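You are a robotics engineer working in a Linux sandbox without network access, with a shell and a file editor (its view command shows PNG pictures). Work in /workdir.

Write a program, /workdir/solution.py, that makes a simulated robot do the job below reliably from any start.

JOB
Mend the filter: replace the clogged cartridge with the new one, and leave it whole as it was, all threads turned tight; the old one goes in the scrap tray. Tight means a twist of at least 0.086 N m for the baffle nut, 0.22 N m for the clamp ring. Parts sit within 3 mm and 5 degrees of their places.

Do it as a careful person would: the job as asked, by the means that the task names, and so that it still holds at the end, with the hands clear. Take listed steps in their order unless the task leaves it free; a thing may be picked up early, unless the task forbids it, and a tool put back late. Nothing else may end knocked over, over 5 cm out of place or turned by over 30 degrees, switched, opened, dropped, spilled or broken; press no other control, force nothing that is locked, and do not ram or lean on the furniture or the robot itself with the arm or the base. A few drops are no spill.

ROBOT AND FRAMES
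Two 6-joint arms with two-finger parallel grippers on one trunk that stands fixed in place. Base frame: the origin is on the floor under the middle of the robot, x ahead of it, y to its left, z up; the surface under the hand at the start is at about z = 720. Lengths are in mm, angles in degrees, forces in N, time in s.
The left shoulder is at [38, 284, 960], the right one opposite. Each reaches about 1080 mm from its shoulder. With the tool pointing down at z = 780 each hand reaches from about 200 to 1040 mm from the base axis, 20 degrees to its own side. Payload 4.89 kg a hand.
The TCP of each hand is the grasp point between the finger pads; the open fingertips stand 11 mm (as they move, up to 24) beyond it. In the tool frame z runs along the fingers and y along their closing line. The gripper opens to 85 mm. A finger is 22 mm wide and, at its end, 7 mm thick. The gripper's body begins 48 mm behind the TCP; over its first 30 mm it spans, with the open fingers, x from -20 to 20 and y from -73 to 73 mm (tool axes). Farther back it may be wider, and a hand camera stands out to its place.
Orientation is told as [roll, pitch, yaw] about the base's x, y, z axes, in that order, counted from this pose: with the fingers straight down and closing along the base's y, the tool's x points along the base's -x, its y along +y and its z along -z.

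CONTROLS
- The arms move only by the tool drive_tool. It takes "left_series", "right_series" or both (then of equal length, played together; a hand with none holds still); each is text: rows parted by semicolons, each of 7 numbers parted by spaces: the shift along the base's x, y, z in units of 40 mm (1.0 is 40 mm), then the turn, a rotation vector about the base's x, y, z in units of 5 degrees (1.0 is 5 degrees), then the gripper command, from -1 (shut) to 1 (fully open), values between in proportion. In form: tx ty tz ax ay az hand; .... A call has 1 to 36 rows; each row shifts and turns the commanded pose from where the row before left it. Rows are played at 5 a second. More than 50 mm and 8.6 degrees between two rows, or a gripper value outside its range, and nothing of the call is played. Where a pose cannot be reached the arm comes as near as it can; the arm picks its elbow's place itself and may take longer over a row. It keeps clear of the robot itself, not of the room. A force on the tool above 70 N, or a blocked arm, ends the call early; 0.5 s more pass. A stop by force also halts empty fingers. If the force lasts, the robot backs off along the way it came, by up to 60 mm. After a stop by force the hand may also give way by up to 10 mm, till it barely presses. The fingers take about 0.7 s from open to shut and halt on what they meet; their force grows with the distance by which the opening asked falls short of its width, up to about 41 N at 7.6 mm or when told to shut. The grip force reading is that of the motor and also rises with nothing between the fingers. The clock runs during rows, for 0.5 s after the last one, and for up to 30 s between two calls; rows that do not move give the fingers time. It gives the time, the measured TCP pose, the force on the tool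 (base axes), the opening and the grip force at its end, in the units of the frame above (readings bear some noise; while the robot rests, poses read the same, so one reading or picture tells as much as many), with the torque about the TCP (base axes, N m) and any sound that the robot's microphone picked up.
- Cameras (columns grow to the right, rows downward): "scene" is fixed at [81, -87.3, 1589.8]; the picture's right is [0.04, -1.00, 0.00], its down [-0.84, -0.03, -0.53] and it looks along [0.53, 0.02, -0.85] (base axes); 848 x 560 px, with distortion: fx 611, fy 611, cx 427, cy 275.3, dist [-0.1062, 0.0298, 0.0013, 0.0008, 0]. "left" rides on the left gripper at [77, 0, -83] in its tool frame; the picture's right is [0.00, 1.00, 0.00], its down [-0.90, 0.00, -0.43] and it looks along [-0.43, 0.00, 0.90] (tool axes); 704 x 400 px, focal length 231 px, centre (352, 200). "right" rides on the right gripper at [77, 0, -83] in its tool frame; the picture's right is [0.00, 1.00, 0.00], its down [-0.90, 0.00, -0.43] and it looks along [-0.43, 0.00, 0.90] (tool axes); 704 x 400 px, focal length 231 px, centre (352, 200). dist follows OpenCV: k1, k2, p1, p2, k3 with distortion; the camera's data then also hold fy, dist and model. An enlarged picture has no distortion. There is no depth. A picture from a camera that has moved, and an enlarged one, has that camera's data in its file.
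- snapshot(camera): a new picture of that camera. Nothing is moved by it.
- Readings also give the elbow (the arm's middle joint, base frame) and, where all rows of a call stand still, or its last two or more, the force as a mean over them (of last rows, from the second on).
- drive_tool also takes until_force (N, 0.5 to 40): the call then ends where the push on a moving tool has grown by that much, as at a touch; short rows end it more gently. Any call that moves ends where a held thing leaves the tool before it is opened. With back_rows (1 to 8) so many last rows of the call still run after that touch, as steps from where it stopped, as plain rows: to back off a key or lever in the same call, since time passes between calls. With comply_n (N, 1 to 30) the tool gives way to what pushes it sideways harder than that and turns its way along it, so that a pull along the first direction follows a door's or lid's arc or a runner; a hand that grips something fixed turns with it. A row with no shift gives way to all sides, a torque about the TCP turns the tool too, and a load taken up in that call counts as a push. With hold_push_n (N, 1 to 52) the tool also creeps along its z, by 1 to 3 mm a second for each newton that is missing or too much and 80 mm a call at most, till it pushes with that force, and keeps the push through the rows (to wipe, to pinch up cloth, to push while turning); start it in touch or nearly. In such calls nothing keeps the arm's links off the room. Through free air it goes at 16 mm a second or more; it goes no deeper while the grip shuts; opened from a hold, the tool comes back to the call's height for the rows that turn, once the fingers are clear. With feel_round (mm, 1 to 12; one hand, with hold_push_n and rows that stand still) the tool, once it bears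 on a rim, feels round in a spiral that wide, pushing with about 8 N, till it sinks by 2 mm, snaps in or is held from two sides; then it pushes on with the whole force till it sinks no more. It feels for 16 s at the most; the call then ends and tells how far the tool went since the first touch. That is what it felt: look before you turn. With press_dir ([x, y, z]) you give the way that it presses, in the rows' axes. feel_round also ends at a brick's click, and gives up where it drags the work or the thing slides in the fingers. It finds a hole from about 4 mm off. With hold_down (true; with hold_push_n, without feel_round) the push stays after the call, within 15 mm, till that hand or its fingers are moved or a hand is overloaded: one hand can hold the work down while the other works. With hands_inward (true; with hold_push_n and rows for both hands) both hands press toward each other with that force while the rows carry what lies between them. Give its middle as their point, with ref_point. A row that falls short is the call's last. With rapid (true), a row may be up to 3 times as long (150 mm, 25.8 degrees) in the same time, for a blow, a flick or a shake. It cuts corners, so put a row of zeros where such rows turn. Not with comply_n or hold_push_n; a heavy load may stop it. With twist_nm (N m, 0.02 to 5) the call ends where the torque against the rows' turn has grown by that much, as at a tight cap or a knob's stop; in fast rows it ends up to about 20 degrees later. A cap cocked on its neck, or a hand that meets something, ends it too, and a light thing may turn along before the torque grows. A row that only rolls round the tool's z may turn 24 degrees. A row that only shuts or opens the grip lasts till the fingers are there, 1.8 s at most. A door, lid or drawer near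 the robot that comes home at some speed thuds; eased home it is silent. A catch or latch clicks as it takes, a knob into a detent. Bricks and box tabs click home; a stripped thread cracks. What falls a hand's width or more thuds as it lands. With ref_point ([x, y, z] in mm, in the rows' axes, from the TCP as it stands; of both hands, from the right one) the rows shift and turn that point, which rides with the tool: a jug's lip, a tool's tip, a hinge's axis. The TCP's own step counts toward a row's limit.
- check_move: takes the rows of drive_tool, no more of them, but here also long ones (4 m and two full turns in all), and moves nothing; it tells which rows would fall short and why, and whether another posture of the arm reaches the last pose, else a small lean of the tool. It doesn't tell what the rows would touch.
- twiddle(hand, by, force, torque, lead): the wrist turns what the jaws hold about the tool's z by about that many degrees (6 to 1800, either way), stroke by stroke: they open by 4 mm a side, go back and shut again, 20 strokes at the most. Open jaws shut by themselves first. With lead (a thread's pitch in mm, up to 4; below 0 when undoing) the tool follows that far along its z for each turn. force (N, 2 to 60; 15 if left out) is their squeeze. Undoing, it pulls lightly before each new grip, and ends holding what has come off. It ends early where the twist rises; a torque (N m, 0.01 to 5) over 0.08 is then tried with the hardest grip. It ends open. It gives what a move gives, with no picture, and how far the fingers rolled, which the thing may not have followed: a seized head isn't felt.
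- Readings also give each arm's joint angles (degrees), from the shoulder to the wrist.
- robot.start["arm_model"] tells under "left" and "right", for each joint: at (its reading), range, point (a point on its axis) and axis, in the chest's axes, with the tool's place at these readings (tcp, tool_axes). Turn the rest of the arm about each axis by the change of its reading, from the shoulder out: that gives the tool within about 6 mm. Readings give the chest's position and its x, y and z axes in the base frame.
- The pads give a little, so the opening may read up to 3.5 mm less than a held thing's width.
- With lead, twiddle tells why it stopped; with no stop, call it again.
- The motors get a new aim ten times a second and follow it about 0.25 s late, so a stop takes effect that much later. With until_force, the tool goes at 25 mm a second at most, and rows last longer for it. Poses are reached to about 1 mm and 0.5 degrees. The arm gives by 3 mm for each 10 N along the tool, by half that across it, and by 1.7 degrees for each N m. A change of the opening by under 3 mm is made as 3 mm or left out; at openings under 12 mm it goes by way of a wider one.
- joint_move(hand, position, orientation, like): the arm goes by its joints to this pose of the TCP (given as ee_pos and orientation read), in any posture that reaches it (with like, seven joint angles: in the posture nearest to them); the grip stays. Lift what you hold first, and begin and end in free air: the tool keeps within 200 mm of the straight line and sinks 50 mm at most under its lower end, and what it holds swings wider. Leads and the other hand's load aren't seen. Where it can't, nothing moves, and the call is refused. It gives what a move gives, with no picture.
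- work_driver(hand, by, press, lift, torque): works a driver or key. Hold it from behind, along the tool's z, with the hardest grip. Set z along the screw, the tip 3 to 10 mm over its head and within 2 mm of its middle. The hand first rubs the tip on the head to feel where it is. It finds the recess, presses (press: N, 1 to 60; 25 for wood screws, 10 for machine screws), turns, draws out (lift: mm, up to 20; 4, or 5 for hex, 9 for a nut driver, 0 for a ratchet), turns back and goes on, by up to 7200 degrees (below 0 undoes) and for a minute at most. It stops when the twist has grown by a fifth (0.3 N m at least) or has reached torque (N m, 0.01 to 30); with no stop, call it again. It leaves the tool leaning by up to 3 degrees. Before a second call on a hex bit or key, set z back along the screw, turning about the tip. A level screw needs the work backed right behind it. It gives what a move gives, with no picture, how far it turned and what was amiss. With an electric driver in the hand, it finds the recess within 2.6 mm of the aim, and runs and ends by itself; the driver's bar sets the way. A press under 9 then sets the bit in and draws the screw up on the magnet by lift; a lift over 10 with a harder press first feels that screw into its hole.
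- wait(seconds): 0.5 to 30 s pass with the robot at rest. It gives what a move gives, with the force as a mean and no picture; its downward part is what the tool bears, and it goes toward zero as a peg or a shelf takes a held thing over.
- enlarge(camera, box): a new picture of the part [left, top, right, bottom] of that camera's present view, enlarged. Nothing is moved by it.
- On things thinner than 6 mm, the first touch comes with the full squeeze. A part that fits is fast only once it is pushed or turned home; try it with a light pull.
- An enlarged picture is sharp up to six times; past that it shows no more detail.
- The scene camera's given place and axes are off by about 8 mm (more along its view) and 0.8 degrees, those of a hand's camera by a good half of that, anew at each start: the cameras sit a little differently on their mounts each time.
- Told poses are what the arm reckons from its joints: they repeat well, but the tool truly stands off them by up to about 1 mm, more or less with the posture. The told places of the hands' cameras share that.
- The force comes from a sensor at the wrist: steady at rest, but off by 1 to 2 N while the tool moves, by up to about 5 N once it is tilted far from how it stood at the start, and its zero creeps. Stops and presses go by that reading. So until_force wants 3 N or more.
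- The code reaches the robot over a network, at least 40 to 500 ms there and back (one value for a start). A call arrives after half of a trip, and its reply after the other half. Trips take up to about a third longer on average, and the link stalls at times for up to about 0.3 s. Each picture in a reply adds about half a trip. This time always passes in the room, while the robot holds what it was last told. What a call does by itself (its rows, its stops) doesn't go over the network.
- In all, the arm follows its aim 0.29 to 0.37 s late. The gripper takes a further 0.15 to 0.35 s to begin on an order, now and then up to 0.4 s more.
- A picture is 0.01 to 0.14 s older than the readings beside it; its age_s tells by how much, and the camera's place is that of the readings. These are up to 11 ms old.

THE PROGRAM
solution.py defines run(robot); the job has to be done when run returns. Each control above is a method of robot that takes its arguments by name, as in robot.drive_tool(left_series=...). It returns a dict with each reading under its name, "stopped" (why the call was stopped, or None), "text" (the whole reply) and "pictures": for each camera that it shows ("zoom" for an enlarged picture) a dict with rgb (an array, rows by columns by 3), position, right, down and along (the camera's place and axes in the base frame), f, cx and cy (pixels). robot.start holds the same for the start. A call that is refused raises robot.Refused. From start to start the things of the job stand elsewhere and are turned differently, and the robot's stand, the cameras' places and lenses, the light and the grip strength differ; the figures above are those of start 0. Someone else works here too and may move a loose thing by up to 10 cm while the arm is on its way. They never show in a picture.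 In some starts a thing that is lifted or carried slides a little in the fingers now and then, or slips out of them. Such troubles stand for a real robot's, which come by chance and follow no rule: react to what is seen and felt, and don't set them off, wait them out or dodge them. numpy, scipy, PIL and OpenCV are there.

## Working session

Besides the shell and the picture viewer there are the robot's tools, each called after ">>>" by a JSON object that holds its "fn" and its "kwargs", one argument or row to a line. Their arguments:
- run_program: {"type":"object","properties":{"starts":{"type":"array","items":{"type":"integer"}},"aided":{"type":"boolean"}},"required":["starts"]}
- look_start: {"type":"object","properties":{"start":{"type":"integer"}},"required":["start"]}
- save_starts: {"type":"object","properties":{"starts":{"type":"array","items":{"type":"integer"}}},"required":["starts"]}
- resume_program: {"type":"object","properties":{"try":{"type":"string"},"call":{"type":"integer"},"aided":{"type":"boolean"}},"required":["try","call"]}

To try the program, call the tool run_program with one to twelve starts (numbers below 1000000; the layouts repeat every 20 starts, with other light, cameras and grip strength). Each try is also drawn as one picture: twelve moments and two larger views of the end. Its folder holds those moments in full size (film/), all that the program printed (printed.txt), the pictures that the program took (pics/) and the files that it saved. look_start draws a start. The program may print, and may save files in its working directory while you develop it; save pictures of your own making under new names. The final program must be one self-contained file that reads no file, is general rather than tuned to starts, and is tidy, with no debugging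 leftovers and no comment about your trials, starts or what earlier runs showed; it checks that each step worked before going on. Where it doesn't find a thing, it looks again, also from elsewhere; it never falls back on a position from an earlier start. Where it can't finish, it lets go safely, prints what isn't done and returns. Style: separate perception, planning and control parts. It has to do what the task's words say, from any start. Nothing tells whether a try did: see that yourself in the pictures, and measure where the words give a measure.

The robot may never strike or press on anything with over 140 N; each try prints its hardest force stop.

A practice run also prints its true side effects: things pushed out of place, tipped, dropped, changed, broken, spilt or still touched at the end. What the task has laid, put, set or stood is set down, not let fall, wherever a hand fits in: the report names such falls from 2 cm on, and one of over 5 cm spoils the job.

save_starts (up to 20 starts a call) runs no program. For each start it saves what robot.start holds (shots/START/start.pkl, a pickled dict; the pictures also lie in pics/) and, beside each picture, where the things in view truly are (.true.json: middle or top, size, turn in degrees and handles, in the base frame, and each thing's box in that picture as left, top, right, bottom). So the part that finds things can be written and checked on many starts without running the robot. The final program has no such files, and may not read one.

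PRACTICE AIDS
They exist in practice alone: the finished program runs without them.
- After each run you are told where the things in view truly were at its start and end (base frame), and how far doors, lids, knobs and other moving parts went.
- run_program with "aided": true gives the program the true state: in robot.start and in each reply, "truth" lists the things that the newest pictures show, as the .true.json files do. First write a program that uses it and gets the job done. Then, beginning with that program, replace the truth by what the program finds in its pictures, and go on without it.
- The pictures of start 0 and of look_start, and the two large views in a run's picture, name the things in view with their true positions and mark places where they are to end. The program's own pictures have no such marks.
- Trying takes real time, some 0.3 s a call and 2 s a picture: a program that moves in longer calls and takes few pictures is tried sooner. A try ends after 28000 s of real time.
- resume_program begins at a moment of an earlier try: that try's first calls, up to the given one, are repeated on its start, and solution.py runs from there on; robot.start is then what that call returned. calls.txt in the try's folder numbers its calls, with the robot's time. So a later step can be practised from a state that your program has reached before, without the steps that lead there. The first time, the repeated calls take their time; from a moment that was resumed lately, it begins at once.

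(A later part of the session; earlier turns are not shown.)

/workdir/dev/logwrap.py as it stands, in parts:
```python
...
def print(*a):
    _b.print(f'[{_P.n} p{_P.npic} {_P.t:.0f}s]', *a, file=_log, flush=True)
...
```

```bash
cd /workdir && sed -n '92,125p' runs/022_start20/trace.txt | cut -c1-520; echo; grep -n "Trying\|rise_of\|Stopped" runs/022_start29/log.txt | head -20
```

```text
92 161.8 drive_tool {'right_series': 1} [[581.3, -84.8, 784.9], [0.0, -45.1, -60.3], [-0.8, 1.7, -2.6], [-0.45, -0.26, 0.02], 72.8, 0.1] [] new [434, -23, 736] y-64 t0 | filter [583, -89, 804] y-135 t0 | bowl [583, -89, 802] y-135 t0 | baffle [583, -89, 812] y-135 t0 | clamp [583, -89, 770] y104 t0 | clogged [583, -89, 787] y-135 t0
93 163.8 drive_tool {'right_series': 1} [[581.2, -84.8, 784.9], [-0.1, -45.1, -60.2], [-0.8, 1.4, -2.5], [-0.42, -0.26, 0.03], 58.0, 21.9] [] new [434, -23, 736] y-64 t0 | filter [583, -89, 804] y-135 t0 | bowl [583, -89, 802] y-135 t0 | baffle [583, -89, 812] y-135 t0 | clamp [583, -89, 770] y104 t0 | clogged [583, -89, 787] y-135 t0
94 168.4 drive_tool {'right_series': 19} [[581.1, -91.8, 785.5], [-0.1, -44.7, 60.1], [-0.1, -2.5, -7.8], [-0.08, 0.16, 0.15], 58.0, 22.9] [] new [434, -23, 736] y-64 t0 | filter [583, -89, 804] y-135 t0 | bowl [583, -89, 802] y-135 t0 | baffle [583, -89, 812] y-135 t0 | clamp [583, -89, 770] y-136 t0 | clogged [583, -89, 787] y-135 t0
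95 170.7 drive_tool {'right_series': 1} [[581.1, -91.7, 785.6], [-0.1, -44.8, 60.1], [1.9, -1.6, 1.3], [0.05, 0.22, 0.23], 72.4, 0.1] [] new [434, -23, 736] y-64 t0 | filter [583, -89, 804] y-135 t0 | bowl [583, -89, 802] y-135 t0 | baffle [583, -89, 812] y-135 t0 | clamp [583, -89, 770] y-136 t0 | clogged [583, -89, 787] y-135 t0
96 173.9 drive_tool {'right_series': 12, 'rapid': True} [[581.3, -84.8, 785.1], [-0.1, -45.2, -59.7], [-0.7, 1.4, -3.1], [-0.45, -0.28, 0.03], 72.4, 0.0] [] new [434, -23, 736] y-64 t0 | filter [583, -89, 804] y-135 t0 | bowl [583, -89, 802] y-135 t0 | baffle [583, -89, 812] y-135 t0 | clamp [583, -89, 770] y-136 t0 | clogged [583, -89, 787] y-135 t0
97 175.9 drive_tool {'right_series': 1} [[581.4, -84.7, 785.4], [-0.1, -45.1, -59.7], [-0.9, 1.3, -3.2], [-0.46, -0.32, 0.06], 57.6, 23.0] [] new [434, -23, 736] y-64 t0 | filter [583, -89, 804] y-135 t0 | bowl [583, -89, 802] y-135 t0 | baffle [583, -89, 812] y-135 t0 | clamp [583, -89, 770] y-136 t0 | clogged [583, -89, 787] y-135 t0
98 179.9 drive_tool {'right_series': 16} [[581.4, -92.1, 788.2], [-0.2, -45.1, 60.0], [2.0, -1.7, 1.5], [0.0, 0.27, 0.22], 57.6, 23.1] [] new [434, -23, 736] y-64 t0 | filter [583, -89, 804] y-135 t0 | bowl [583, -89, 802] y-135 t0 | baffle [583, -89, 812] y-135 t0 | clamp [584, -89, 773] y-16 t0 | clogged [583, -89, 787] y-135 t0
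99 180.8 drive_tool {'right_series': 1, 'until_force': 8} [[581.4, -92.0, 793.5], [-0.2, -45.1, 59.9], [2.2, -1.7, 1.2], [0.04, 0.25, 0.25], 57.6, 22.3] [] new [434, -23, 736] y-64 t0 | filter [583, -89, 804] y-135 t0 | bowl [583, -89, 802] y-135 t0 | baffle [583, -89, 812] y-135 t0 | clamp [584, -89, 779] y-16 t0 | clogged [583, -89, 787] y-135 t0
100 182.8 drive_tool {'right_series': 6, 'until_force': 4} [[581.1, -91.8, 785.3], [-0.1, -45.1, 59.9], [1.9, -1.6, 1.8], [0.06, 0.31, 0.23], 57.6, 22.3] ["stopped in row 6 (right hand): the force on the tool changed by as much as was asked; the commanded pose now lies on the row's line, as far along as the tool got"] new [434, -23, 736] y-64 t0 | filter [583, -89, 804] y-135 t0 | bowl [583, -89, 802] y-135 t0 | baffle [583, -89, 812] y-135 t0 | clamp [583, -89, 770] y-17 t0 | clogged [583, -89, 787] y-135 t0
101 184.2 drive_tool {'right_series': 1} [[581.2, -91.8, 785.3], [-0.2, -44.9, 59.9], [2.0, -1.9, 1.8], [0.04, 0.28, 0.26], 74.0, 0.1] [] new [434, -23, 736] y-64 t0 | filter [583, -89, 804] y-135 t0 | bowl [583, -89, 802] y-135 t0 | baffle [583, -89, 812] y-135 t0 | clamp [583, -89, 770] y-17 t0 | clogged [583, -89, 787] y-135 t0
102 185.9 drive_tool {'right_series': 5} [[559.7, -128.6, 828.1], [-0.2, -45.0, 59.9], [1.9, -1.0, 1.5], [-0.04, 0.26, 0.18], 74.0, 0.1] [] new [434, -23, 736] y-64 t0 | filter [583, -89, 804] y-135 t0 | bowl [583, -89, 802] y-135 t0 | baffle [583, -89, 812] y-135 t0 | clamp [583, -89, 770] y-17 t0 | clogged [583, -89, 787] y-135 t0
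103 185.9 check_move {'right_series': 4}  ['every row is in reach'] new [434, -23, 736] y-64 t0 | filter [583, -89, 804] y-135 t0 | bowl [583, -89, 802] y-135 t0 | baffle [583, -89, 812] y-135 t0 | clamp [583, -89, 770] y-17 t0 | clogged [583, -89, 787] y-135 t0
104 189.1 drive_tool {'right_series': 10} [[536.3, -87.9, 823.6], [-0.3, -44.9, 0.4], [0.5, 0.2, -0.9], [-0.07, -0.11, 0.02], 74.0, 0.1] [] new [434, -23, 736] y-64 t0 | filter [583, -89, 804] y-135 t0 | bowl [583, -89, 802] y-135 t0 | baffle [583, -89, 812] y-135 t0 | clamp [583, -89, 770] y-17 t0 | clogged [583, -89, 787] y-135 t0
105 189.1 enlarge {'camera': 'right', 'box': [243, 141, 469, 270]}  ['3.10 times; it has an f, cx and cy of its own'] new [434, -23, 736] y-64 t0 | filter [583, -89, 804] y-135 t0 | bowl [583, -89, 802] y-135 t0 | baffle [583, -89, 812] y-135 t0 | clamp [583, -89, 770] y-17 t0 | clogged [583, -89, 787] y-135 t0
106 189.1 check_move {'right_series': 1}  ['every row is in reach'] new [434, -23, 736] y-64 t0 | filter [583, -89, 804] y-135 t0 | bowl [583, -89, 802] y-135 t0 | baffle [583, -89, 812] y-135 t0 | clamp [583, -89, 770] y-17 t0 | clogged [583, -89, 787] y-135 t0
107 192.4 drive_tool {'right_series': 9} [[583.1, -87.9, 903.3], [0.1, 0.1, 0.2], [0.0, -0.4, -0.2], [0.04, 0.03, 0.0], 74.0, 0.0] [] new [434, -23, 736] y-64 t0 | filter [583, -89, 804] y-135 t0 | bowl [583, -89, 802] y-135 t0 | baffle [583, -89, 812] y-135 t0 | clamp [583, -89, 770] y-17 t0 | clogged [583, -89, 787] y-135 t0
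108 192.4 enlarge {'camera': 'right', 'box': [220, 113, 490, 266]}  ['2.61 times; it has an f, cx and cy of its own'] new [434, -23, 736] y-64 t0 | filter [583, -89, 804] y-135 t0 | bowl [583, -89, 802] y-135 t0 | baffle [583, -89, 812] y-135 t0 | clamp [583, -89, 770] y-17 t0 | clogged [583, -89, 787] y-135 t0
109 192.4 check_move {'right_series': 2}  ['every row is in reach'] new [434, -23, 736] y-64 t0 | filter [583, -89, 804] y-135 t0 | bowl [583, -89, 802] y-135 t0 | baffle [583, -89, 812] y-135 t0 | clamp [583, -89, 770] y-17 t0 | clogged [583, -89, 787] y-135 t0
110 195.5 drive_tool {'right_series': 3} [[583.5, -87.9, 876.2], [0.1, 0.1, 0.2], [-0.2, -0.1, 0.5], [0.02, 0.03, 0.01], 60.0, 0.0] [] new [434, -23, 736] y-64 t0 | filter [583, -89, 804] y-135 t0 | bowl [583, -89, 802] y-135 t0 | baffle [583, -89, 812] y-135 t0 | clamp [583, -89, 770] y-17 t0 | clogged [583, -89, 787] y-135 t0
111 195.5 enlarge {'camera': 'right', 'box': [201, 115, 510, 291]}  ['2.27 times; it has an f, cx and cy of its own'] new [434, -23, 736] y-64 t0 | filter [583, -89, 804] y-135 t0 | bowl [583, -89, 802] y-135 t0 | baffle [583, -89, 812] y-135 t0 | clamp [583, -89, 770] y-17 t0 | clogged [583, -89, 787] y-135 t0
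112 198.9 drive_tool {'right_series': 11, 'until_force': 5.0} [[583.4, -87.8, 821.8], [0.0, 0.2, -0.3], [0.2, -0.4, 0.9], [0.06, 0.05, 0.0], 60.0, 0.0] [] new [434, -23, 736] y-64 t0 | filter [583, -89, 804] y-135 t0 | bowl [583, -89, 802] y-135 t0 | baffle [583, -89, 812] y-135 t0 | clamp [583, -89, 770] y-17 t0 | clogged [583, -89, 787] y-135 t0
113 201.2 drive_tool {'right_series': 1} [[583.4, -87.8, 821.9], [0.0, 0.1, -0.3], [0.0, -0.2, 0.5], [0.04, 0.0, 0.0], 44.0, 22.9] [] new [434, -23, 736] y-64 t0 | filter [583, -88, 804] y-135 t0 | bowl [583, -88, 802] y-135 t0 | baffle [583, -89, 812] y-135 t0 | clamp [583, -89, 770] y-17 t0 | clogged [583, -89, 787] y-135 t0
114 202.1 drive_tool {'right_series': 1} [[583.6, -87.9, 824.6], [0.0, 0.1, -0.3], [-0.4, 0.0, -1.0], [0.0, -0.03, 0.0], 44.0, 22.3] [] new [434, -23, 736] y-64 t0 | filter [583, -88, 807] y-135 t0 | bowl [583, -88, 805] y-135 t0 | baffle [583, -89, 812] y-135 t0 | clamp [583, -89, 770] y-17 t0 | clogged [583, -89, 787] y-135 t0
115 203.1 drive_tool {'right_series': 1} [[585.4, -88.0, 824.7], [-0.1, 0.5, -0.3], [-5.0, -1.3, 1.1], [-0.08, 0.15, 0.01], 44.0, 22.6] [] new [434, -23, 736] y-64 t0 | filter [584, -88, 805] y-135 t1 | bowl [585, -88, 805] y-135 t2 | baffle [583, -89, 812] y-135 t0 | clamp [583, -89, 770] y-17 t0 | clogged [583, -89, 787] y-135 t0
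116 204.1 drive_tool {'right_series': 1} [[584.3, -87.5, 824.7], [-0.4, -0.1, -0.4], [1.6, -4.7, -0.5], [-0.14, -0.08, -0.02], 44.0, 22.8] [] new [434, -23, 736] y-64 t0 | filter [584, -88, 805] y-136 t0 | bowl [584, -88, 805] y-135 t2 | baffle [583, -89, 812] y-135 t0 | clamp [583, -89, 770] y-17 t0 | clogged [583, -89, 787] y-135 t0
117 205.1 drive_tool {'right_series': 1} [[581.8, -88.1, 825.4], [0.0, -0.3, -0.4], [3.8, -1.1, -0.3], [0.06, -0.09, -0.03], 44.0, 22.5] [] new [434, -23, 736] y-64 t0 | filter [582, -88, 805] y-135 t1 | bowl [582, -88, 806] y-135 t2 | baffle [583, -89, 812] y-135 t0 | clamp [583, -89, 770] y-17 t0 | clogged [583, -89, 787] y-135 t0
118 206.0 drive_tool {'right_series': 1} [[582.9, -89.4, 824.8], [0.5, 0.2, -0.3], [-0.9, 5.1, -0.2], [0.26, 0.12, -0.03], 44.0, 22.6] [] new [434, -23, 736] y-64 t0 | filter [583, -89, 804] y-136 t0 | bowl [583, -89, 805] y-135 t1 | baffle [583, -89, 812] y-135 t0 | clamp [583, -89, 770] y-17 t0 | clogged [583, -89, 787] y-135 t0
119 207.0 drive_tool {'right_series': 1} [[583.2, -88.2, 824.8], [0.0, 0.2, -0.3], [-0.3, -0.5, -0.6], [0.01, 0.06, -0.03], 44.0, 22.7] [] new [434, -23, 736] y-64 t0 | filter [583, -89, 804] y-136 t0 | bowl [583, -88, 805] y-135 t1 | baffle [583, -89, 812] y-135 t0 | clamp [583, -89, 770] y-17 t0 | clogged [583, -89, 787] y-135 t0
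120 208.3 drive_tool {'right_series': 2, 'until_force': 14} [[583.4, -88.1, 826.5], [0.0, 0.1, -0.3], [-0.2, 0.0, -0.4], [-0.01, -0.02, 0.0], 44.0, 21.8] ["stopped in row 2 (right hand): the force on the tool changed by as much as was asked; the commanded pose now lies on the row's line, as far along as the tool got"] new [434, -23, 736] y-64 t0 | filter [583, -89, 804] y-136 t0 | bowl [583, -88, 807] y-135 t0 | baffle [583, -89, 812] y-135 t0 | clamp [583, -89, 770] y-17 t0 | clogged [583, -89, 787] y-135 t0
121 209.7 drive_tool {'right_series': 3} [[583.6, -87.9, 826.4], [0.0, 0.1, -0.3], [0.0, 0.2, -0.3], [-0.03, -0.01, 0.01], 44.0, 22.4] [] new [434, -23, 736] y-64 t0 | filter [583, -89, 804] y-136 t0 | bowl [583, -88, 807] y-135 t0 | baffle [583, -89, 812] y-135 t0 | clamp [583, -89, 770] y-17 t0 | clogged [583, -89, 787] y-135 t0
122 211.1 drive_tool {'right_series': 1} [[583.6, -87.9, 826.4], [0.0, 0.1, -0.3], [0.0, 0.2, 0.1], [-0.04, -0.01, 0.01], 58.0, 0.1] [] new [434, -23, 736] y-64 t0 | filter [583, -89, 804] y-136 t0 | bowl [584, -88, 802] y-135 t0 | baffle [583, -89, 812] y-135 t0 | clamp [583, -89, 770] y-17 t0 | clogged [583, -89, 787] y-135 t0
123 212.9 drive_tool {'right_series': 5} [[583.4, -87.7, 881.4], [0.0, 0.1, -0.3], [0.1, 0.3, -0.4], [-0.05, 0.03, 0.0], 58.0, 0.0] [] new [434, -23, 736] y-64 t0 | filter [583, -89, 804] y-136 t0 | bowl [584, -88, 802] y-135 t0 | baffle [583, -89, 812] y-135 t0 | clamp [583, -89, 770] y-17 t0 | clogged [583, -89, 787] y-135 t0
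124 214.3 drive_tool {'right_series': 1} [[583.4, -87.6, 881.6], [0.0, 0.1, -0.3], [0.5, 0.2, -0.5], [-0.03, 0.09, -0.01], 85.2, 0.1] [] new [434, -23, 736] y-64 t0 | filter [583, -89, 804] y-136 t0 | bowl [584, -88, 802] y-135 t0 | baffle [583, -89, 812] y-135 t0 | clamp [583, -89, 770] y-17 t0 | clogged [583, -89, 787] y-135 t0
125 214.3 check_move {'right_series': 1}  ['every row is in reach'] new [434, -23, 736] y-64 t0 | filter [583, -89, 804] y-136 t0 | bowl [584, -88, 802] y-135 t0 | baffle [583, -89, 812] y-135 t0 | clamp [583, -89, 770] y-17 t0 | clogged [583, -89, 787] y-135 t0

24:[101 p13 179s]    find rise_of clamp ring [([583.6, -17.8, 792.1], 0.4, 0.54, 0.99)] []
25:[101 p13 179s]    rise_of  clamp ring  -> 4.210262522305129 
30:[116 p15 198s] Trying again: the bowl guard does not come up
35:[135 p17 222s] Trying again: the bowl guard does not come up
40:[154 p19 245s] Trying again: the bowl guard does not come up
45:[173 p21 269s] Trying again: the bowl guard does not come up
50:[192 p23 292s] Trying again: the bowl guard does not come up
55:[211 p25 315s] Trying again: the bowl guard does not come up
60:[230 p27 338s] Trying again: the bowl guard does not come up
65:[249 p29 362s] Trying again: the bowl guard does not come up
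70:[268 p31 386s] Trying again: the bowl guard does not come up
75:[287 p33 409s] Trying again: the bowl guard does not come up
77:[291 p33 415s] Stopped: the bowl guard is not standing on the table. Not done: take off the guard with the ring; take off the bowl; take off the baffle nut; put the clogged cartridge in the tray; fit the new cartridge; fit and tighten the baffle nut; fit the bowl; fit the guard with the ring; tighten the clamp ring.
```

```bash
cd /workdir && cat runs/022_start22/log.txt | cut -c1-200
```

```text
[0 p0 0s]    find leads bowl guard [([728.7, 4.3, 802.5], 0.0, 0.7, 0.83)] [0.7, 0.7, 0.67]
[0 p0 0s]    find leads bowl guard [([677.9, -29.1, 802.5], 0.0, 0.46, 0.5)] [0.41]
[0 p0 0s]    find leads bowl guard [] []
[0 p0 0s]    handiest_side  -> left 
[4 p1 8s]    find find_filter bowl guard [([718.9, 2.0, 802.5], 0.0, 0.83, 0.99)] [0.83]
[4 p1 8s]    find_tray    -> Tray(middle=array([746.82, 144.03, 720.  ]), yaw=180.0) 
[4 p1 8s]    find find_filter new cartridge [([810.1, -83.4, 736.0], 0.0, 0.84, 0.94)] [0.84]
[4 p1 8s]    handiest_side  -> right 
[11 p2 21s]    find calibrate bowl guard [([728.2, 1.5, 794.4], 0.7, 0.9, 0.99)] []
[15 p3 25s]    find calibrate bowl guard [([725.6, -1.6, 794.0], 0.3, 0.88, 0.99)] []
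[19 p4 30s]    find calibrate bowl guard [([729.4, 3.0, 793.6], 0.5, 0.86, 0.99)] [0.63]
[23 p5 35s]    find calibrate bowl guard [([723.1, 5.3, 793.9], 0.3, 0.89, 0.99)] [0.6]
[27 p6 40s]    find calibrate bowl guard [([729.3, 1.5, 793.9], 0.5, 0.88, 0.99)] []
[31 p7 43s]    find calibrate bowl guard [([729.4, -2.1, 794.6], 0.3, 0.86, 0.99)] []
[35 p8 46s]    find calibrate bowl guard [([729.6, 5.9, 794.7], 0.1, 0.89, 0.99)] []
[39 p9 50s]    find calibrate bowl guard [([729.0, 1.6, 793.5], 0.4, 0.91, 0.99)] []
[43 p10 53s]    find calibrate bowl guard [([733.3, 1.4, 796.4], 0.3, 0.86, 0.92)] [0.82]
[43 p10 53s]    solve_mount    -> (array([-1.11, -1.19, -0.31,  0.21, -0.73, -9.11,  0.29, -0.02, -0.17]), array([724.47,   0.84, 837.41]), np.float64(0.15557004721563314)) 
[46 p11 57s]    find_tray    -> Tray(middle=array([751.47, 142.84, 719.41]), yaw=0.0) 
[46 p11 57s]    find survey new cartridge [([816.8, -85.8, 735.4], 0.0, 0.81, 0.94)] []
[49 p12 60s]    find_tray    -> Tray(middle=array([753.47, 142.84, 719.41]), yaw=180.0) 
[49 p12 60s]    find survey new cartridge [([816.3, -86.0, 735.4], 0.0, 0.85, 0.99)] []
[49 p12 60s] > _unscrew  clamp ring 
[100 p13 187s]    find rise_of clamp ring [([724.1, 0.4, 791.9], 0.4, 0.53, 0.99)] []
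[100 p13 187s]    rise_of  clamp ring  -> 4.519643110678089 
[100 p13 187s] > bring  bowl guard ASIDE
[103 p14 191s]    find glance bowl guard [([724.1, 0.7, 802.1], 0.4, 0.87, 0.99)] [0.87]
[103 p14 191s] > _pick  bowl guard 
[106 p15 194s]    find glance bowl guard [([724.2, 0.9, 802.0], 0.4, 0.89, 0.99)] [0.89, 0.43]
[115 p15 208s] Trying again: the bowl guard does not come up
[115 p15 208s] > let_go 
[122 p16 215s]    find glance bowl guard [([724.0, 0.7, 802.1], 0.4, 0.87, 0.99)] [0.87]
[122 p16 215s] > _pick  bowl guard 
[125 p17 218s]    find glance bowl guard [([724.1, 0.6, 802.0], 0.3, 0.89, 0.99)] [0.89]
[135 p18 231s]    find rise_of drain nipple [] []
[135 p18 231s]    rise_of  drain nipple  -> None 
[135 p18 231s] > _put  ASIDE
[138 p19 236s]    find check_grasp bowl guard [([604.2, 0.7, 794.3], 0.1, 0.77, 0.99)] [0.77, 0.77]
[138 p19 236s]    check_grasp  -> [ 0.71  0.42 55.06] -0.515927230793196
[148 p20 248s]    find glance bowl guard [([605.5, 0.8, 754.9], 0.1, 0.88, 0.99)] []
[148 p20 248s] > bring  bowl ASIDE
[151 p21 252s]    find glance bowl [([724.7, 0.4, 803.9], 0.2, 0.75, 0.88)] [0.75]
[151 p21 252s] > _pick  bowl 
[154 p22 255s]    find glance bowl [([724.5, 0.3, 804.0], 0.2, 0.72, 0.94)] [0.71]
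[157 p22 263s] > _put  ASIDE
[160 p23 267s]    find check_grasp bowl [([623.3, -108.6, 800.7], 0.4, 0.76, 0.88)] [0.76, 0.76]
[160 p23 267s]    check_grasp  -> [ 0.77  0.16 53.78] 0.38815478767714656
[172 p24 282s]    find glance bowl [([625.1, -110.0, 759.9], 0.1, 0.81, 0.88)] []
[172 p24 282s] > bring  baffle nut ASIDE
[175 p25 285s]    find glance baffle nut [([724.3, 1.1, 811.9], 0.1, 0.72, 0.99)] [0.72]
[175 p25 285s] > _pick  baffle nut 
[175 p25 285s] > _unscrew  baffle nut 
[220 p25 422s] > _put  ASIDE
[223 p26 430s]    find check_grasp baffle nut [([823.5, 32.1, 767.3], 0.2, 0.68, 0.99)] [0.68, 0.68]
[223 p26 430s]    check_grasp  -> [-0.22  0.23 28.8 ] -0.029501735757789915
[233 p27 443s]    find glance baffle nut [([824.1, 31.3, 727.9], 0.0, 0.89, 0.99)] []
[233 p27 443s] > bring  clogged cartridge TRAY
[237 p28 447s]    find_tray    -> Tray(middle=array([753.47, 144.84, 719.41]), yaw=180.0) 
[240 p29 450s]    find glance clogged cartridge [([724.3, 0.8, 787.2], 0.3, 0.89, 0.99)] [0.88]
[240 p29 450s] > _pick  clogged cartridge 
[243 p30 454s]    find glance clogged cartridge [([724.3, 1.0, 786.8], 0.4, 0.87, 0.99)] [0.86, 0.44]
[246 p30 459s] > _put  TRAY
[249 p31 464s]    find check_grasp clogged cartridge [([753.4, 144.7, 778.4], 0.2, 0.83, 0.99)] [0.83, 0.83]
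[249 p31 464s]    check_grasp  -> [ 0.42  0.05 31.75] -0.6166846085205565
[260 p32 477s]    find_tray    -> Tray(middle=array([753.47, 144.84, 719.41]), yaw=180.0) 
[263 p33 479s]    find glance clogged cartridge [([754.1, 144.5, 739.4], 0.1, 0.92, 0.99)] []
[263 p33 479s] > bring  new cartridge SEAT
[266 p34 482s]    find glance new cartridge [([817.4, -84.9, 735.4], 0.1, 0.9, 0.99)] []
[266 p34 482s] > _pick  new cartridge 
[269 p35 486s]    find glance new cartridge [([817.6, -85.1, 735.4], 0.1, 0.89, 0.99)] []
[271 p36 489s]    find glance new cartridge [([818.0, -84.9, 735.5], 0.1, 0.85, 0.99)] []
[273 p36 492s] > _put  SEAT
[276 p37 496s]    find check_grasp new cartridge [([724.7, 1.2, 842.6], 0.7, 0.73, 0.99)] [0.73, 0.73]
[276 p37 496s]    check_grasp  -> [ 0.12  0.34 29.98] -0.4348571988181717
[286 p38 509s]    find glance new cartridge [([724.4, 0.5, 787.5], 0.4, 0.87, 0.99)] [0.87]
[286 p38 509s] > bring  baffle nut SEAT
[289 p39 512s]    find glance baffle nut [([824.1, 31.2, 727.9], 0.0, 0.89, 0.99)] []
[289 p39 512s] > _pick  baffle nut 
[292 p40 516s]    find glance baffle nut [([824.0, 31.1, 727.9], 0.0, 0.85, 0.99)] []
[294 p41 519s]    find glance baffle nut [([824.1, 31.3, 727.9], 0.0, 0.8, 0.99)] []
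[296 p41 523s] > _put  SEAT
[299 p42 529s]    find check_grasp baffle nut [([724.9, 0.3, 834.2], 0.6, 0.63, 0.99)] [0.62, 0.62]
[299 p42 529s]    check_grasp  -> [-0.66 -0.01 29.72] 0.6680998535116216
[303 p42 535s] > _run_down  baffle nut 
[358 p43 701s]    find glance baffle nut [([724.2, 0.9, 811.4], 0.1, 0.7, 0.99)] [0.7]
[358 p43 701s] > _tighten  baffle nut
[363 p43 710s]    _twist  -> -0.024820699511056248 
[367 p43 714s]    _twist  -> 0.004986183166751659 
[370 p43 718s]    _twist  -> -0.00011851321803979086 
[373 p43 721s]    _twist  -> 0.015211964283820868 
[376 p43 725s]    _twist  -> 0.08053576854694522 
[379 p43 728s]    _twist  -> 0.04007138645198852 
[382 p43 732s]    _twist  -> 0.03987679917629699 
[385 p43 735s]    _twist  -> 0.07493253949035975 
[388 p43 738s]    _twist  -> 0.0847777702786835 
[391 p43 742s]    _twist  -> 0.2053145747055676 
[394 p43 746s]    _twist  -> -0.01995861354801147 
[395 p43 747s] The baffle nut took a twist of 0.23 N m.
[395 p43 747s] > bring  bowl SEAT
[398 p44 749s]    find glance bowl [([625.4, -110.2, 759.9], 0.1, 0.81, 0.94)] []
[398 p44 749s] > _pick  bowl 
[401 p45 753s]    find glance bowl [([625.2, -110.1, 760.0], 0.2, 0.81, 0.88)] [0.44]
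[403 p46 757s]    find glance bowl [([625.4, -109.8, 760.0], 0.2, 0.75, 0.88)] []
[405 p46 761s] > _put  SEAT
[408 p47 765s]    find check_grasp bowl [([724.3, 0.9, 877.4], 0.4, 0.71, 0.88)] [0.59, 0.58]
[408 p47 765s]    check_grasp  -> [ 0.85  0.03 54.11] 0.38525252003055493
[415 p48 775s]    find check_grasp bowl [([724.7, 1.1, 809.3], 0.3, 0.78, 0.88)] [0.78, 0.59]
[415 p48 775s]    check_grasp  -> [ 0.58  0.15 54.5 ] 0.2648596231984555
[423 p49 784s]    find glance bowl [([724.9, 0.9, 804.3], 0.2, 0.75, 0.94)] [0.75]
[423 p49 784s] > bring  bowl guard SEAT
[426 p50 787s]    find glance bowl guard [([605.2, 0.8, 754.9], 0.2, 0.88, 0.99)] []
[426 p50 787s] > _pick  bowl guard 
[429 p51 791s]    find glance bowl guard [([605.3, 1.1, 754.9], 0.1, 0.89, 0.99)] [0.5]
[431 p52 794s]    find glance bowl guard [([605.6, 1.2, 754.9], 0.1, 0.82, 0.99)] [0.42]
[433 p52 798s] > _put  SEAT
[436 p53 802s]    find check_grasp bowl guard [([724.2, 0.6, 906.5], 0.6, 0.81, 0.99)] [0.81, 0.81]
[436 p53 802s]    check_grasp  -> [ 0.91  0.18 54.43] -0.6486564591665382
[446 p54 816s]    find glance bowl guard [([724.6, 0.5, 802.1], 0.6, 0.87, 0.99)] [0.87]
[449 p55 820s]    find rise_of clamp ring [([725.0, 0.6, 791.7], 0.4, 0.52, 0.99)] []
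[449 p55 820s]    rise_of  clamp ring  -> 4.261292410482724 
[449 p55 820s] > _run_down  clamp ring 
[522 p56 977s]    find rise_of clamp ring [([723.3, 0.8, 787.9], 0.4, 0.48, 0.99)] []
[522 p56 977s]    rise_of  clamp ring  -> 0.45895902287270474 
[522 p56 977s] > _tighten  clamp ring
[527 p56 986s]    _twist  -> -0.11690004506134334 
[531 p56 992s]    _twist  -> -0.06749870393315266 
[534 p56 995s]    _twist  -> 0.08451298875933791 
[537 p56 998s]    _twist  -> 0.22887097489338223 
[540 p56 1002s]    _twist  -> 0.21950820814323982 
[543 p56 1005s]    _twist  -> 0.6222642589561417 
[546 p56 1009s]    _twist  -> -0.07103542150343671 
[547 p56 1011s] The clamp ring took a twist of 0.69 N m.
[547 p56 1011s] The filter is mended.
[549 p56 1014s] cpu 43
```

```bash
cd /workdir; ls dev; grep -n "clamp \[[0-9, -]*77[1-9]\]" runs/018_start20/trace.txt | head -3 | cut -c1-60
```

```text
build.sh
data.py
e.py
e_collect.py
e_full.py
ev.py
hooks.py
last.sh
lay.py
lib.py
lib0.py
logwrap.py
m.png
m.py
m0.png
m1.png
mont.py
mounts.pkl
o.txt
sub.py
t_cal.py
t_dim.py
t_dim2.py
t_fall.py
t_felt.py
t_felt2.py
t_held.py
t_map.py
t_start.py
43:43 112.7 drive_tool {'right_series': 17} [[581.3, -92.7, 
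```

```bash
cd /workdir && cat > dev/tr.py <<'EOF'
#!/usr/bin/env python3
# usage: tr.py RUN first last [names]
import sys,re
run,a,b=sys.argv[1],int(sys.argv[2]),int(sys.argv[3]); names=sys.argv[4].split(',') if len(sys.argv)>4 else []
for l in open(f'/workdir/runs/{run}/trace.txt'):
    n=int(l.split()[0])
    if a<=n<=b:
        if ' check_move ' in l and 'every row' in l: continue
        m=re.search(r'(\[\]|"\]|\'\]) ((new|filter|bowl|baffle|clamp|clogged) \[.*)$',l)
        head,tr=(l[:m.start(2)],m.group(2)) if m else (l.rstrip(),'')
        head=re.sub(r"'(left|right)_series': ",'',head).replace('drive_tool ','').replace(', ',',').replace("'",'')
        head=re.sub(r'\((left|right) hand\): ','',head); head=re.sub(r'; the commanded pose now.*?got','',head).replace('the force on the tool changed by as much as was asked','FORCE')
        if 'enlarge' in head: head=' '.join(head.split()[:3])
        print(head[:330],' | '.join(t.strip().replace(', ',',') for t in tr.split('|') if t.split() and t.split()[0] in names))
EOF
chmod +x dev/tr.py; dev/tr.py 022_start22 92 135 clamp,bowl,filter; echo; dev/tr.py 022_start29 92 100 clamp
```

```text
92 173.0 {1} [[722.1,4.6,783.9],[-0.1,-45.0,-60.0],[-1.1,-0.3,-0.6],[0.05,-0.09,0.1],57.7,37.0] []  filter [725,0,804] y-90 t0 | bowl [725,0,802] y-90 t0 | clamp [725,0,770] y152 t0
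93 177.6 {19} [[721.7,-2.4,787.2],[-0.5,-44.9,60.4],[-0.9,0.0,1.6],[-0.13,0.02,-0.13],57.7,36.1] []  filter [725,0,804] y-90 t0 | bowl [725,0,802] y-90 t0 | clamp [724,1,773] y-87 t0
94 178.6 {1,until_force: 8} [[722.0,-2.7,792.0],[-0.6,-44.9,60.4],[-0.6,0.5,0.9],[-0.12,0.0,-0.14],57.7,36.3] []  filter [725,0,804] y-90 t0 | bowl [725,0,802] y-90 t0 | clamp [725,0,778] y-87 t1
95 180.6 {6,until_force: 4} [[722.2,-3.2,784.5],[-0.3,-44.9,60.2],[-0.2,0.7,2.0],[-0.16,0.04,-0.11],57.7,36.5] ["stopped in row 6 FORCE"]  filter [725,0,804] y-90 t0 | bowl [725,0,802] y-90 t0 | clamp [725,0,770] y-87 t0
96 182.2 {1} [[722.2,-3.2,784.4],[-0.3,-44.9,60.2],[-0.7,0.6,1.5],[-0.17,0.02,-0.11],74.8,0.0] []  filter [725,0,804] y-90 t0 | bowl [725,0,802] y-90 t0 | clamp [725,0,770] y-87 t0
97 184.1 {5} [[700.4,-39.1,827.0],[-0.4,-44.9,60.2],[-1.0,0.4,1.3],[-0.13,-0.01,-0.14],74.8,0.1] []  filter [725,0,804] y-90 t0 | bowl [725,0,802] y-90 t0 | clamp [725,0,770] y-87 t0
99 187.4 {10} [[678.4,0.2,823.6],[0.2,-45.0,0.2],[-1.3,0.0,1.5],[0.08,0.06,-0.02],74.8,0.1] []  filter [725,0,804] y-90 t0 | bowl [725,0,802] y-90 t0 | clamp [725,0,770] y-87 t0
100 187.4 enlarge filter [725,0,804] y-90 t0 | bowl [725,0,802] y-90 t0 | clamp [725,0,770] y-87 t0
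102 191.0 {9} [[724.5,1.3,902.3],[0.2,0.2,-0.2],[0.3,-0.1,0.0],[0.0,0.04,0.0],74.8,0.0] []  filter [725,0,804] y-90 t0 | bowl [725,0,802] y-90 t0 | clamp [725,0,770] y-87 t0
103 191.0 enlarge filter [725,0,804] y-90 t0 | bowl [725,0,802] y-90 t0 | clamp [725,0,770] y-87 t0
105 194.3 {3} [[723.7,1.0,875.5],[0.2,0.1,-0.2],[0.5,-0.2,0.4],[0.03,0.06,0.01],60.9,0.0] []  filter [725,0,804] y-90 t0 | bowl [725,0,802] y-90 t0 | clamp [725,0,770] y-87 t0
106 194.3 enlarge filter [725,0,804] y-90 t0 | bowl [725,0,802] y-90 t0 | clamp [725,0,770] y-87 t0
107 197.8 {11,until_force: 5.0} [[724.0,0.9,821.6],[-0.2,-0.2,0.3],[0.8,-0.2,-0.7],[0.03,0.12,0.01],60.9,0.1] []  filter [725,0,804] y-90 t0 | bowl [725,0,802] y-90 t0 | clamp [725,0,770] y-87 t0
108 200.0 {1} [[724.0,0.8,821.7],[-0.2,-0.2,0.3],[0.8,-0.3,-0.7],[0.04,0.1,0.01],44.1,36.3] []  filter [725,0,804] y-90 t0 | bowl [725,0,802] y-90 t0 | clamp [725,0,770] y-87 t0
109 201.0 {1} [[723.9,0.5,824.1],[-0.2,-0.2,0.3],[0.8,-0.3,-1.4],[0.05,0.11,-0.01],44.1,36.0] []  filter [725,0,807] y-90 t0 | bowl [725,0,805] y-90 t0 | clamp [725,0,770] y-87 t0
110 202.0 {1} [[725.1,0.8,823.7],[-0.3,0.2,0.3],[-2.5,-1.3,-0.8],[0.07,0.24,0.0],44.1,36.3] []  filter [726,0,806] y-90 t0 | bowl [726,0,804] y-90 t0 | clamp [725,0,770] y-87 t0
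111 202.9 {1} [[724.5,2.0,824.1],[-0.7,-0.1,0.2],[0.9,-4.9,-1.6],[-0.12,0.12,-0.01],44.1,36.3] []  filter [725,1,807] y-90 t0 | bowl [725,1,805] y-90 t0 | clamp [725,0,770] y-87 t0
112 203.9 {1} [[723.1,0.8,824.1],[-0.1,-0.7,0.2],[5.5,0.6,-0.8],[0.08,-0.14,-0.03],44.1,36.0] []  filter [724,0,806] y-90 t1 | bowl [724,0,805] y-90 t0 | clamp [725,0,770] y-87 t0
113 205.0 {1} [[724.1,-0.3,824.2],[0.2,-0.2,0.3],[0.3,3.7,-0.7],[0.18,0.06,-0.01],44.1,36.3] []  filter [725,0,804] y-90 t0 | bowl [725,-1,805] y-90 t0 | clamp [725,0,770] y-87 t0
114 206.0 {1} [[724.2,1.2,824.3],[-0.2,-0.2,0.3],[0.0,0.1,-0.2],[-0.01,0.0,0.0],44.1,36.2] []  filter [725,0,804] y-90 t0 | bowl [725,0,805] y-90 t0 | clamp [725,0,770] y-87 t0
115 207.5 {2,until_force: 14} [[724.3,1.1,826.4],[-0.2,-0.2,0.3],[0.6,0.2,-0.4],[-0.02,0.08,0.0],44.1,36.1] ["stopped in row 2 FORCE"]  filter [725,0,804] y-90 t0 | bowl [725,0,807] y-90 t0 | clamp [725,0,770] y-87 t0
116 208.9 {3} [[724.0,1.1,826.4],[-0.2,-0.2,0.3],[0.7,0.0,-0.2],[0.01,0.09,0.0],44.1,36.3] []  filter [725,0,804] y-90 t0 | bowl [725,0,807] y-90 t0 | clamp [725,0,770] y-87 t0
117 210.3 {1} [[724.0,1.1,826.4],[-0.2,-0.2,0.3],[0.6,0.0,0.0],[0.01,0.08,0.0],58.0,0.1] []  filter [725,0,804] y-90 t0 | bowl [725,0,802] y-90 t0 | clamp [725,0,770] y-87 t0
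118 212.1 {5} [[723.6,0.8,881.9],[-0.2,-0.2,0.3],[0.3,0.0,-0.2],[0.01,0.05,-0.01],58.0,0.1] []  filter [725,0,804] y-90 t0 | bowl [725,0,802] y-90 t0 | clamp [725,0,770] y-87 t0
119 213.7 {1} [[723.6,0.9,881.9],[-0.2,-0.2,0.3],[0.1,0.1,-0.2],[0.0,0.03,-0.01],84.7,0.0] []  filter [725,0,804] y-90 t0 | bowl [725,0,802] y-90 t0 | clamp [725,0,770] y-87 t0
121 215.2 {3} [[723.8,0.8,903.1],[0.2,0.1,-0.2],[0.4,-0.2,-0.4],[0.04,0.05,-0.01],84.7,0.0] []  filter [725,0,804] y-90 t0 | bowl [725,0,802] y-90 t0 | clamp [725,0,770] y-87 t0
122 215.2 enlarge filter [725,0,804] y-90 t0 | bowl [725,0,802] y-90 t0 | clamp [725,0,770] y-87 t0
124 218.5 {3} [[723.9,0.2,875.1],[0.2,0.2,-0.2],[-0.3,-0.2,0.5],[0.05,-0.05,0.0],60.0,0.1] []  filter [725,0,804] y-90 t0 | bowl [725,0,802] y-90 t0 | clamp [725,0,770] y-87 t0
125 218.5 enlarge filter [725,0,804] y-90 t0 | bowl [725,0,802] y-90 t0 | clamp [725,0,770] y-87 t0
126 222.0 {11,until_force: 5.0} [[724.7,-0.0,821.6],[-0.2,-0.1,0.2],[0.5,0.0,0.3],[0.01,0.07,0.0],60.0,0.1] []  filter [725,0,804] y-90 t0 | bowl [725,0,802] y-90 t0 | clamp [725,0,770] y-87 t0
127 223.9 {1} [[724.4,0.4,821.6],[-0.2,-0.1,0.2],[0.8,-0.1,0.6],[-0.01,0.08,0.0],44.1,36.6] []  filter [725,0,804] y-90 t0 | bowl [725,0,802] y-90 t0 | clamp [725,0,770] y-87 t0
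128 225.0 {1} [[724.5,0.5,824.3],[-0.2,-0.1,0.2],[0.4,0.1,-1.1],[-0.02,0.06,-0.01],44.1,36.9] []  filter [725,0,807] y-90 t0 | bowl [725,0,805] y-90 t0 | clamp [725,0,770] y-87 t0
129 226.1 {1} [[725.7,0.7,824.1],[-0.2,0.5,0.3],[-4.3,0.9,0.0],[-0.03,0.29,0.0],44.1,36.3] []  filter [726,0,807] y-90 t1 | bowl [726,0,805] y-90 t1 | clamp [725,0,770] y-87 t0
130 227.1 {1} [[724.7,1.8,824.3],[-0.6,0.0,0.2],[0.5,-3.8,-1.5],[-0.12,0.08,-0.01],44.1,36.3] []  filter [725,1,807] y-90 t0 | bowl [725,1,805] y-90 t0 | clamp [725,0,770] y-87 t0
131 228.0 {1} [[723.0,0.9,824.2],[-0.1,-0.6,0.2],[4.5,0.8,-1.0],[0.05,-0.19,-0.01],44.1,36.1] []  filter [724,0,807] y-90 t0 | bowl [724,0,805] y-90 t1 | clamp [725,0,770] y-87 t0
132 229.0 {1} [[724.0,-0.4,824.3],[0.2,-0.1,0.2],[-0.2,3.3,-0.2],[0.2,0.02,-0.02],44.1,36.7] []  filter [725,-2,807] y-90 t1 | bowl [725,-1,805] y-90 t0 | clamp [725,0,770] y-87 t0
133 230.0 {1} [[724.2,-0.1,824.1],[-0.1,-0.1,0.2],[0.1,0.3,-0.2],[0.06,0.03,-0.01],44.1,36.7] []  filter [725,-1,807] y-90 t1 | bowl [725,-1,805] y-90 t0 | clamp [725,0,770] y-87 t0
134 231.2 {2,until_force: 14} [[724.6,0.2,833.4],[-0.2,-0.1,0.2],[0.5,0.1,-0.2],[-0.01,0.06,-0.02],44.1,36.6] []  filter [725,0,804] y-90 t0 | bowl [725,-1,814] y-90 t0 | clamp [725,0,777] y-87 t0
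135 231.2 enlarge filter [725,0,804] y-90 t0 | bowl [725,-1,814] y-90 t0 | clamp [725,0,777] y-87 t0

92 162.8 {12,rapid: True} [[581.2,-14.5,785.1],[0.3,-44.8,-60.2],[0.8,-1.0,3.6],[0.41,0.2,-0.05],72.4,0.0] []  clamp [583,-18,770] y105 t0
93 165.1 {1} [[581.2,-14.5,785.1],[0.1,-44.8,-60.1],[0.7,-0.6,3.4],[0.37,0.17,-0.05],58.1,32.7] []  clamp [583,-18,770] y105 t0
94 169.8 {19} [[581.1,-20.8,788.0],[0.0,-44.9,60.3],[-0.1,0.0,-2.0],[0.18,-0.1,-0.08],58.1,32.6] []  clamp [583,-17,773] y-134 t0
95 170.7 {1,until_force: 8} [[581.1,-21.6,792.6],[0.0,-44.9,60.3],[0.2,-0.2,-1.8],[0.18,-0.08,-0.04],58.1,32.7] []  clamp [583,-18,777] y-134 t0
96 172.5 {6,until_force: 4} [[581.5,-21.5,786.0],[0.0,-44.9,60.3],[0.0,0.2,-0.4],[0.13,-0.05,-0.07],58.1,32.5] ["stopped in row 6 FORCE"]  clamp [583,-18,770] y-134 t0
97 173.8 {1} [[581.5,-21.5,786.0],[0.0,-44.9,60.3],[0.0,0.2,-1.1],[0.1,-0.06,-0.08],73.9,0.0] []  clamp [583,-18,770] y-134 t0
98 175.6 {5} [[559.9,-58.4,828.7],[0.0,-44.9,60.3],[0.2,0.3,-1.7],[0.14,-0.05,-0.05],73.9,0.0] []  clamp [583,-18,770] y-134 t0
100 179.0 {10} [[536.5,-17.9,823.5],[0.1,-44.9,-0.3],[1.0,0.2,2.5],[-0.01,0.28,-0.09],73.9,0.0] []  clamp [583,-18,770] y-134 t0
```

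```bash
cd /workdir && dev/tr.py 018_start20 41 52 clamp,bowl,filter; echo; for r in runs/018_start*; do n=$(grep -n "clamp \[[0-9, -]*77[2-9]\]" $r/trace.txt | head -1 | cut -d: -f1); echo $r; dev/tr.py $(basename $r) $n $((n+3)) clamp; done
```

```text
41 106.4 {8,rapid: True} [[580.9,-86.1,784.4],[0.2,-45.0,-60.1],[-0.7,1.1,-3.6],[-0.45,-0.28,0.02],72.4,0.0] []  filter [583,-89,804] y-135 t0 | bowl [583,-89,802] y-135 t0 | clamp [583,-89,770] y-139 t0
42 108.6 {1} [[581.6,-85.7,784.7],[0.3,-44.8,-60.1],[2.8,3.1,-3.6],[-0.51,-0.27,0.03],57.6,22.4] []  filter [583,-89,804] y-135 t0 | bowl [583,-89,802] y-135 t0 | clamp [583,-89,770] y-139 t0
43 112.7 {17} [[581.3,-92.7,788.1],[0.0,-45.1,60.2],[1.9,-1.0,1.2],[0.02,0.25,0.24],57.6,22.9] []  filter [583,-89,804] y-135 t0 | bowl [583,-90,802] y-135 t0 | clamp [583,-90,773] y-19 t0
44 115.9 {12} [[580.7,-92.7,879.4],[0.1,-45.1,60.0],[2.1,-1.7,1.0],[0.09,0.27,0.26],57.6,22.7] []  filter [583,-89,804] y-135 t0 | bowl [583,-90,802] y-135 t0 | clamp [582,-90,865] y-19 t0
45 118.4 {8} [[579.5,-88.9,880.2],[0.0,-45.0,0.0],[0.9,0.1,-0.9],[-0.07,-0.04,0.01],57.6,22.8] []  filter [583,-89,804] y-135 t0 | bowl [583,-90,802] y-135 t0 | clamp [583,-89,865] y-79 t0
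46 120.0 {4} [[449.5,-90.3,879.5],[-0.1,-44.8,0.1],[0.7,0.4,-1.0],[-0.08,-0.09,-0.02],57.6,22.9] []  filter [583,-89,804] y-135 t0 | bowl [583,-90,802] y-135 t0 | clamp [453,-90,865] y-79 t0
47 121.5 {4} [[450.1,-89.2,754.9],[0.0,-44.8,0.1],[0.5,0.0,-1.1],[-0.04,-0.1,0.03],57.6,22.9] []  filter [583,-89,804] y-135 t0 | bowl [583,-90,802] y-135 t0 | clamp [453,-89,740] y-79 t0
48 123.1 {1,until_force: 4} [[450.0,-89.2,743.1],[0.0,-44.8,0.1],[0.6,0.3,1.3],[-0.1,-0.11,-0.02],57.6,23.0] ["stopped in row 1 FORCE"]  filter [583,-89,804] y-135 t0 | bowl [583,-90,802] y-135 t0 | clamp [453,-89,728] y-79 t0
49 124.7 {1} [[450.0,-89.2,743.1],[0.0,-44.8,0.1],[0.5,0.5,-0.4],[-0.14,-0.08,-0.03],80.0,0.1] []  filter [583,-89,804] y-135 t0 | bowl [583,-90,802] y-135 t0 | clamp [453,-89,728] y-79 t0
50 126.5 {5} [[449.8,-89.3,899.5],[0.0,-44.8,0.1],[0.5,0.5,-1.5],[-0.07,-0.16,-0.03],80.0,0.0] []  filter [583,-89,804] y-135 t0 | bowl [583,-90,802] y-135 t0 | clamp [453,-89,728] y-79 t0
51 128.5 {6} [[582.9,-89.7,890.2],[-0.2,0.2,0.0],[0.1,-0.2,0.0],[0.02,0.02,-0.01],80.0,0.1] []  filter [583,-89,804] y-135 t0 | bowl [583,-90,802] y-135 t0 | clamp [453,-89,728] y-79 t0
52 130.4 {6} [[582.8,-88.8,822.7],[-0.2,0.1,0.0],[-0.1,-0.2,0.4],[0.02,0.0,-0.01],80.0,0.1] []  filter [583,-89,804] y-135 t0 | bowl [583,-90,802] y-135 t0 | clamp [453,-89,728] y-79 t0

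runs/018_start20
43 112.7 {17} [[581.3,-92.7,788.1],[0.0,-45.1,60.2],[1.9,-1.0,1.2],[0.02,0.25,0.24],57.6,22.9] []  clamp [583,-90,773] y-19 t0
44 115.9 {12} [[580.7,-92.7,879.4],[0.1,-45.1,60.0],[2.1,-1.7,1.0],[0.09,0.27,0.26],57.6,22.7] []  clamp [582,-90,865] y-19 t0
45 118.4 {8} [[579.5,-88.9,880.2],[0.0,-45.0,0.0],[0.9,0.1,-0.9],[-0.07,-0.04,0.01],57.6,22.8] []  clamp [583,-89,865] y-79 t0
46 120.0 {4} [[449.5,-90.3,879.5],[-0.1,-44.8,0.1],[0.7,0.4,-1.0],[-0.08,-0.09,-0.02],57.6,22.9] []  clamp [453,-90,865] y-79 t0
runs/018_start24
43 113.1 {17} [[580.4,-21.7,788.4],[-0.4,-44.9,60.2],[-0.3,2.2,-4.2],[0.17,-0.2,-0.11],57.8,22.0] []  clamp [582,-19,774] y-19 t0
44 116.3 {12} [[581.1,-21.6,879.5],[-0.4,-44.8,60.2],[-0.2,2.0,-4.2],[0.17,-0.21,-0.13],57.8,21.9] []  clamp [583,-19,865] y-19 t0
45 118.6 {8} [[579.3,-18.6,879.9],[-0.3,-45.2,0.0],[0.0,0.8,-1.8],[-0.04,-0.16,-0.09],57.8,21.6] []  clamp [583,-19,865] y-79 t0
46 120.2 {4} [[448.6,-18.7,879.1],[-0.4,-45.0,0.3],[0.1,1.6,-1.5],[-0.11,-0.13,-0.17],57.8,21.4] []  clamp [452,-19,865] y-79 t0
runs/018_start26
43 113.6 {17} [[623.1,-3.6,789.1],[-0.2,-45.2,60.1],[0.7,2.6,-0.2],[-0.01,0.14,0.06],58.1,24.4] []  clamp [625,-2,774] y29 t0
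44 116.8 {12} [[623.1,-3.8,880.2],[-0.1,-45.1,60.0],[1.3,0.5,-0.7],[0.08,0.12,0.1],58.1,24.8] []  clamp [625,-2,865] y29 t0
45 119.3 {8} [[621.3,-1.1,880.3],[-0.3,-45.0,0.2],[3.7,1.3,-0.4],[-0.1,0.39,-0.12],58.1,24.5] []  clamp [624,-2,865] y-31 t0
46 120.9 {4} [[491.1,-1.0,880.3],[-0.2,-45.0,0.1],[3.0,1.9,-1.1],[-0.15,0.26,-0.16],58.1,24.7] []  clamp [494,-1,865] y-31 t0
runs/018_start36
43 114.3 {16} [[623.7,-4.3,788.8],[0.0,-44.7,59.9],[1.3,1.0,0.0],[-0.12,0.1,0.04],58.0,38.5] []  clamp [625,0,773] y29 t0
44 117.4 {12} [[623.3,-3.9,880.1],[0.0,-44.6,59.8],[0.9,1.0,0.2],[-0.14,0.06,0.01],58.0,38.3] []  clamp [625,0,865] y29 t0
45 119.8 {8} [[622.0,-0.4,880.5],[-0.3,-45.2,0.3],[-1.6,0.1,0.4],[0.06,-0.08,-0.07],58.0,39.1] []  clamp [626,0,865] y-30 t0
46 121.3 {4} [[491.7,-0.8,880.2],[-0.1,-44.7,0.2],[-1.2,0.7,-0.6],[0.01,-0.14,-0.12],58.0,38.8] []  clamp [496,-1,864] y-30 t0
runs/018_start39
43 116.4 {16} [[622.5,46.4,788.9],[-0.1,-44.8,59.8],[-1.3,-1.3,0.0],[0.19,-0.08,-0.05],57.7,30.2] []  clamp [624,49,774] y27 t0
44 119.6 {12} [[622.6,46.3,880.1],[0.0,-44.7,59.7],[-1.2,-0.9,-0.7],[0.19,-0.11,-0.06],57.7,30.4] []  clamp [624,49,866] y27 t0
45 122.0 {8} [[620.9,49.7,880.7],[-0.3,-45.0,0.2],[-2.2,-3.9,1.9],[0.44,0.06,0.4],57.7,30.1] []  clamp [624,49,866] y-32 t0
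46 123.6 {4} [[491.5,49.1,880.4],[-0.1,-45.1,-0.1],[-2.7,-4.3,1.4],[0.45,-0.04,0.44],57.7,30.8] []  clamp [495,49,866] y-32 t0
```

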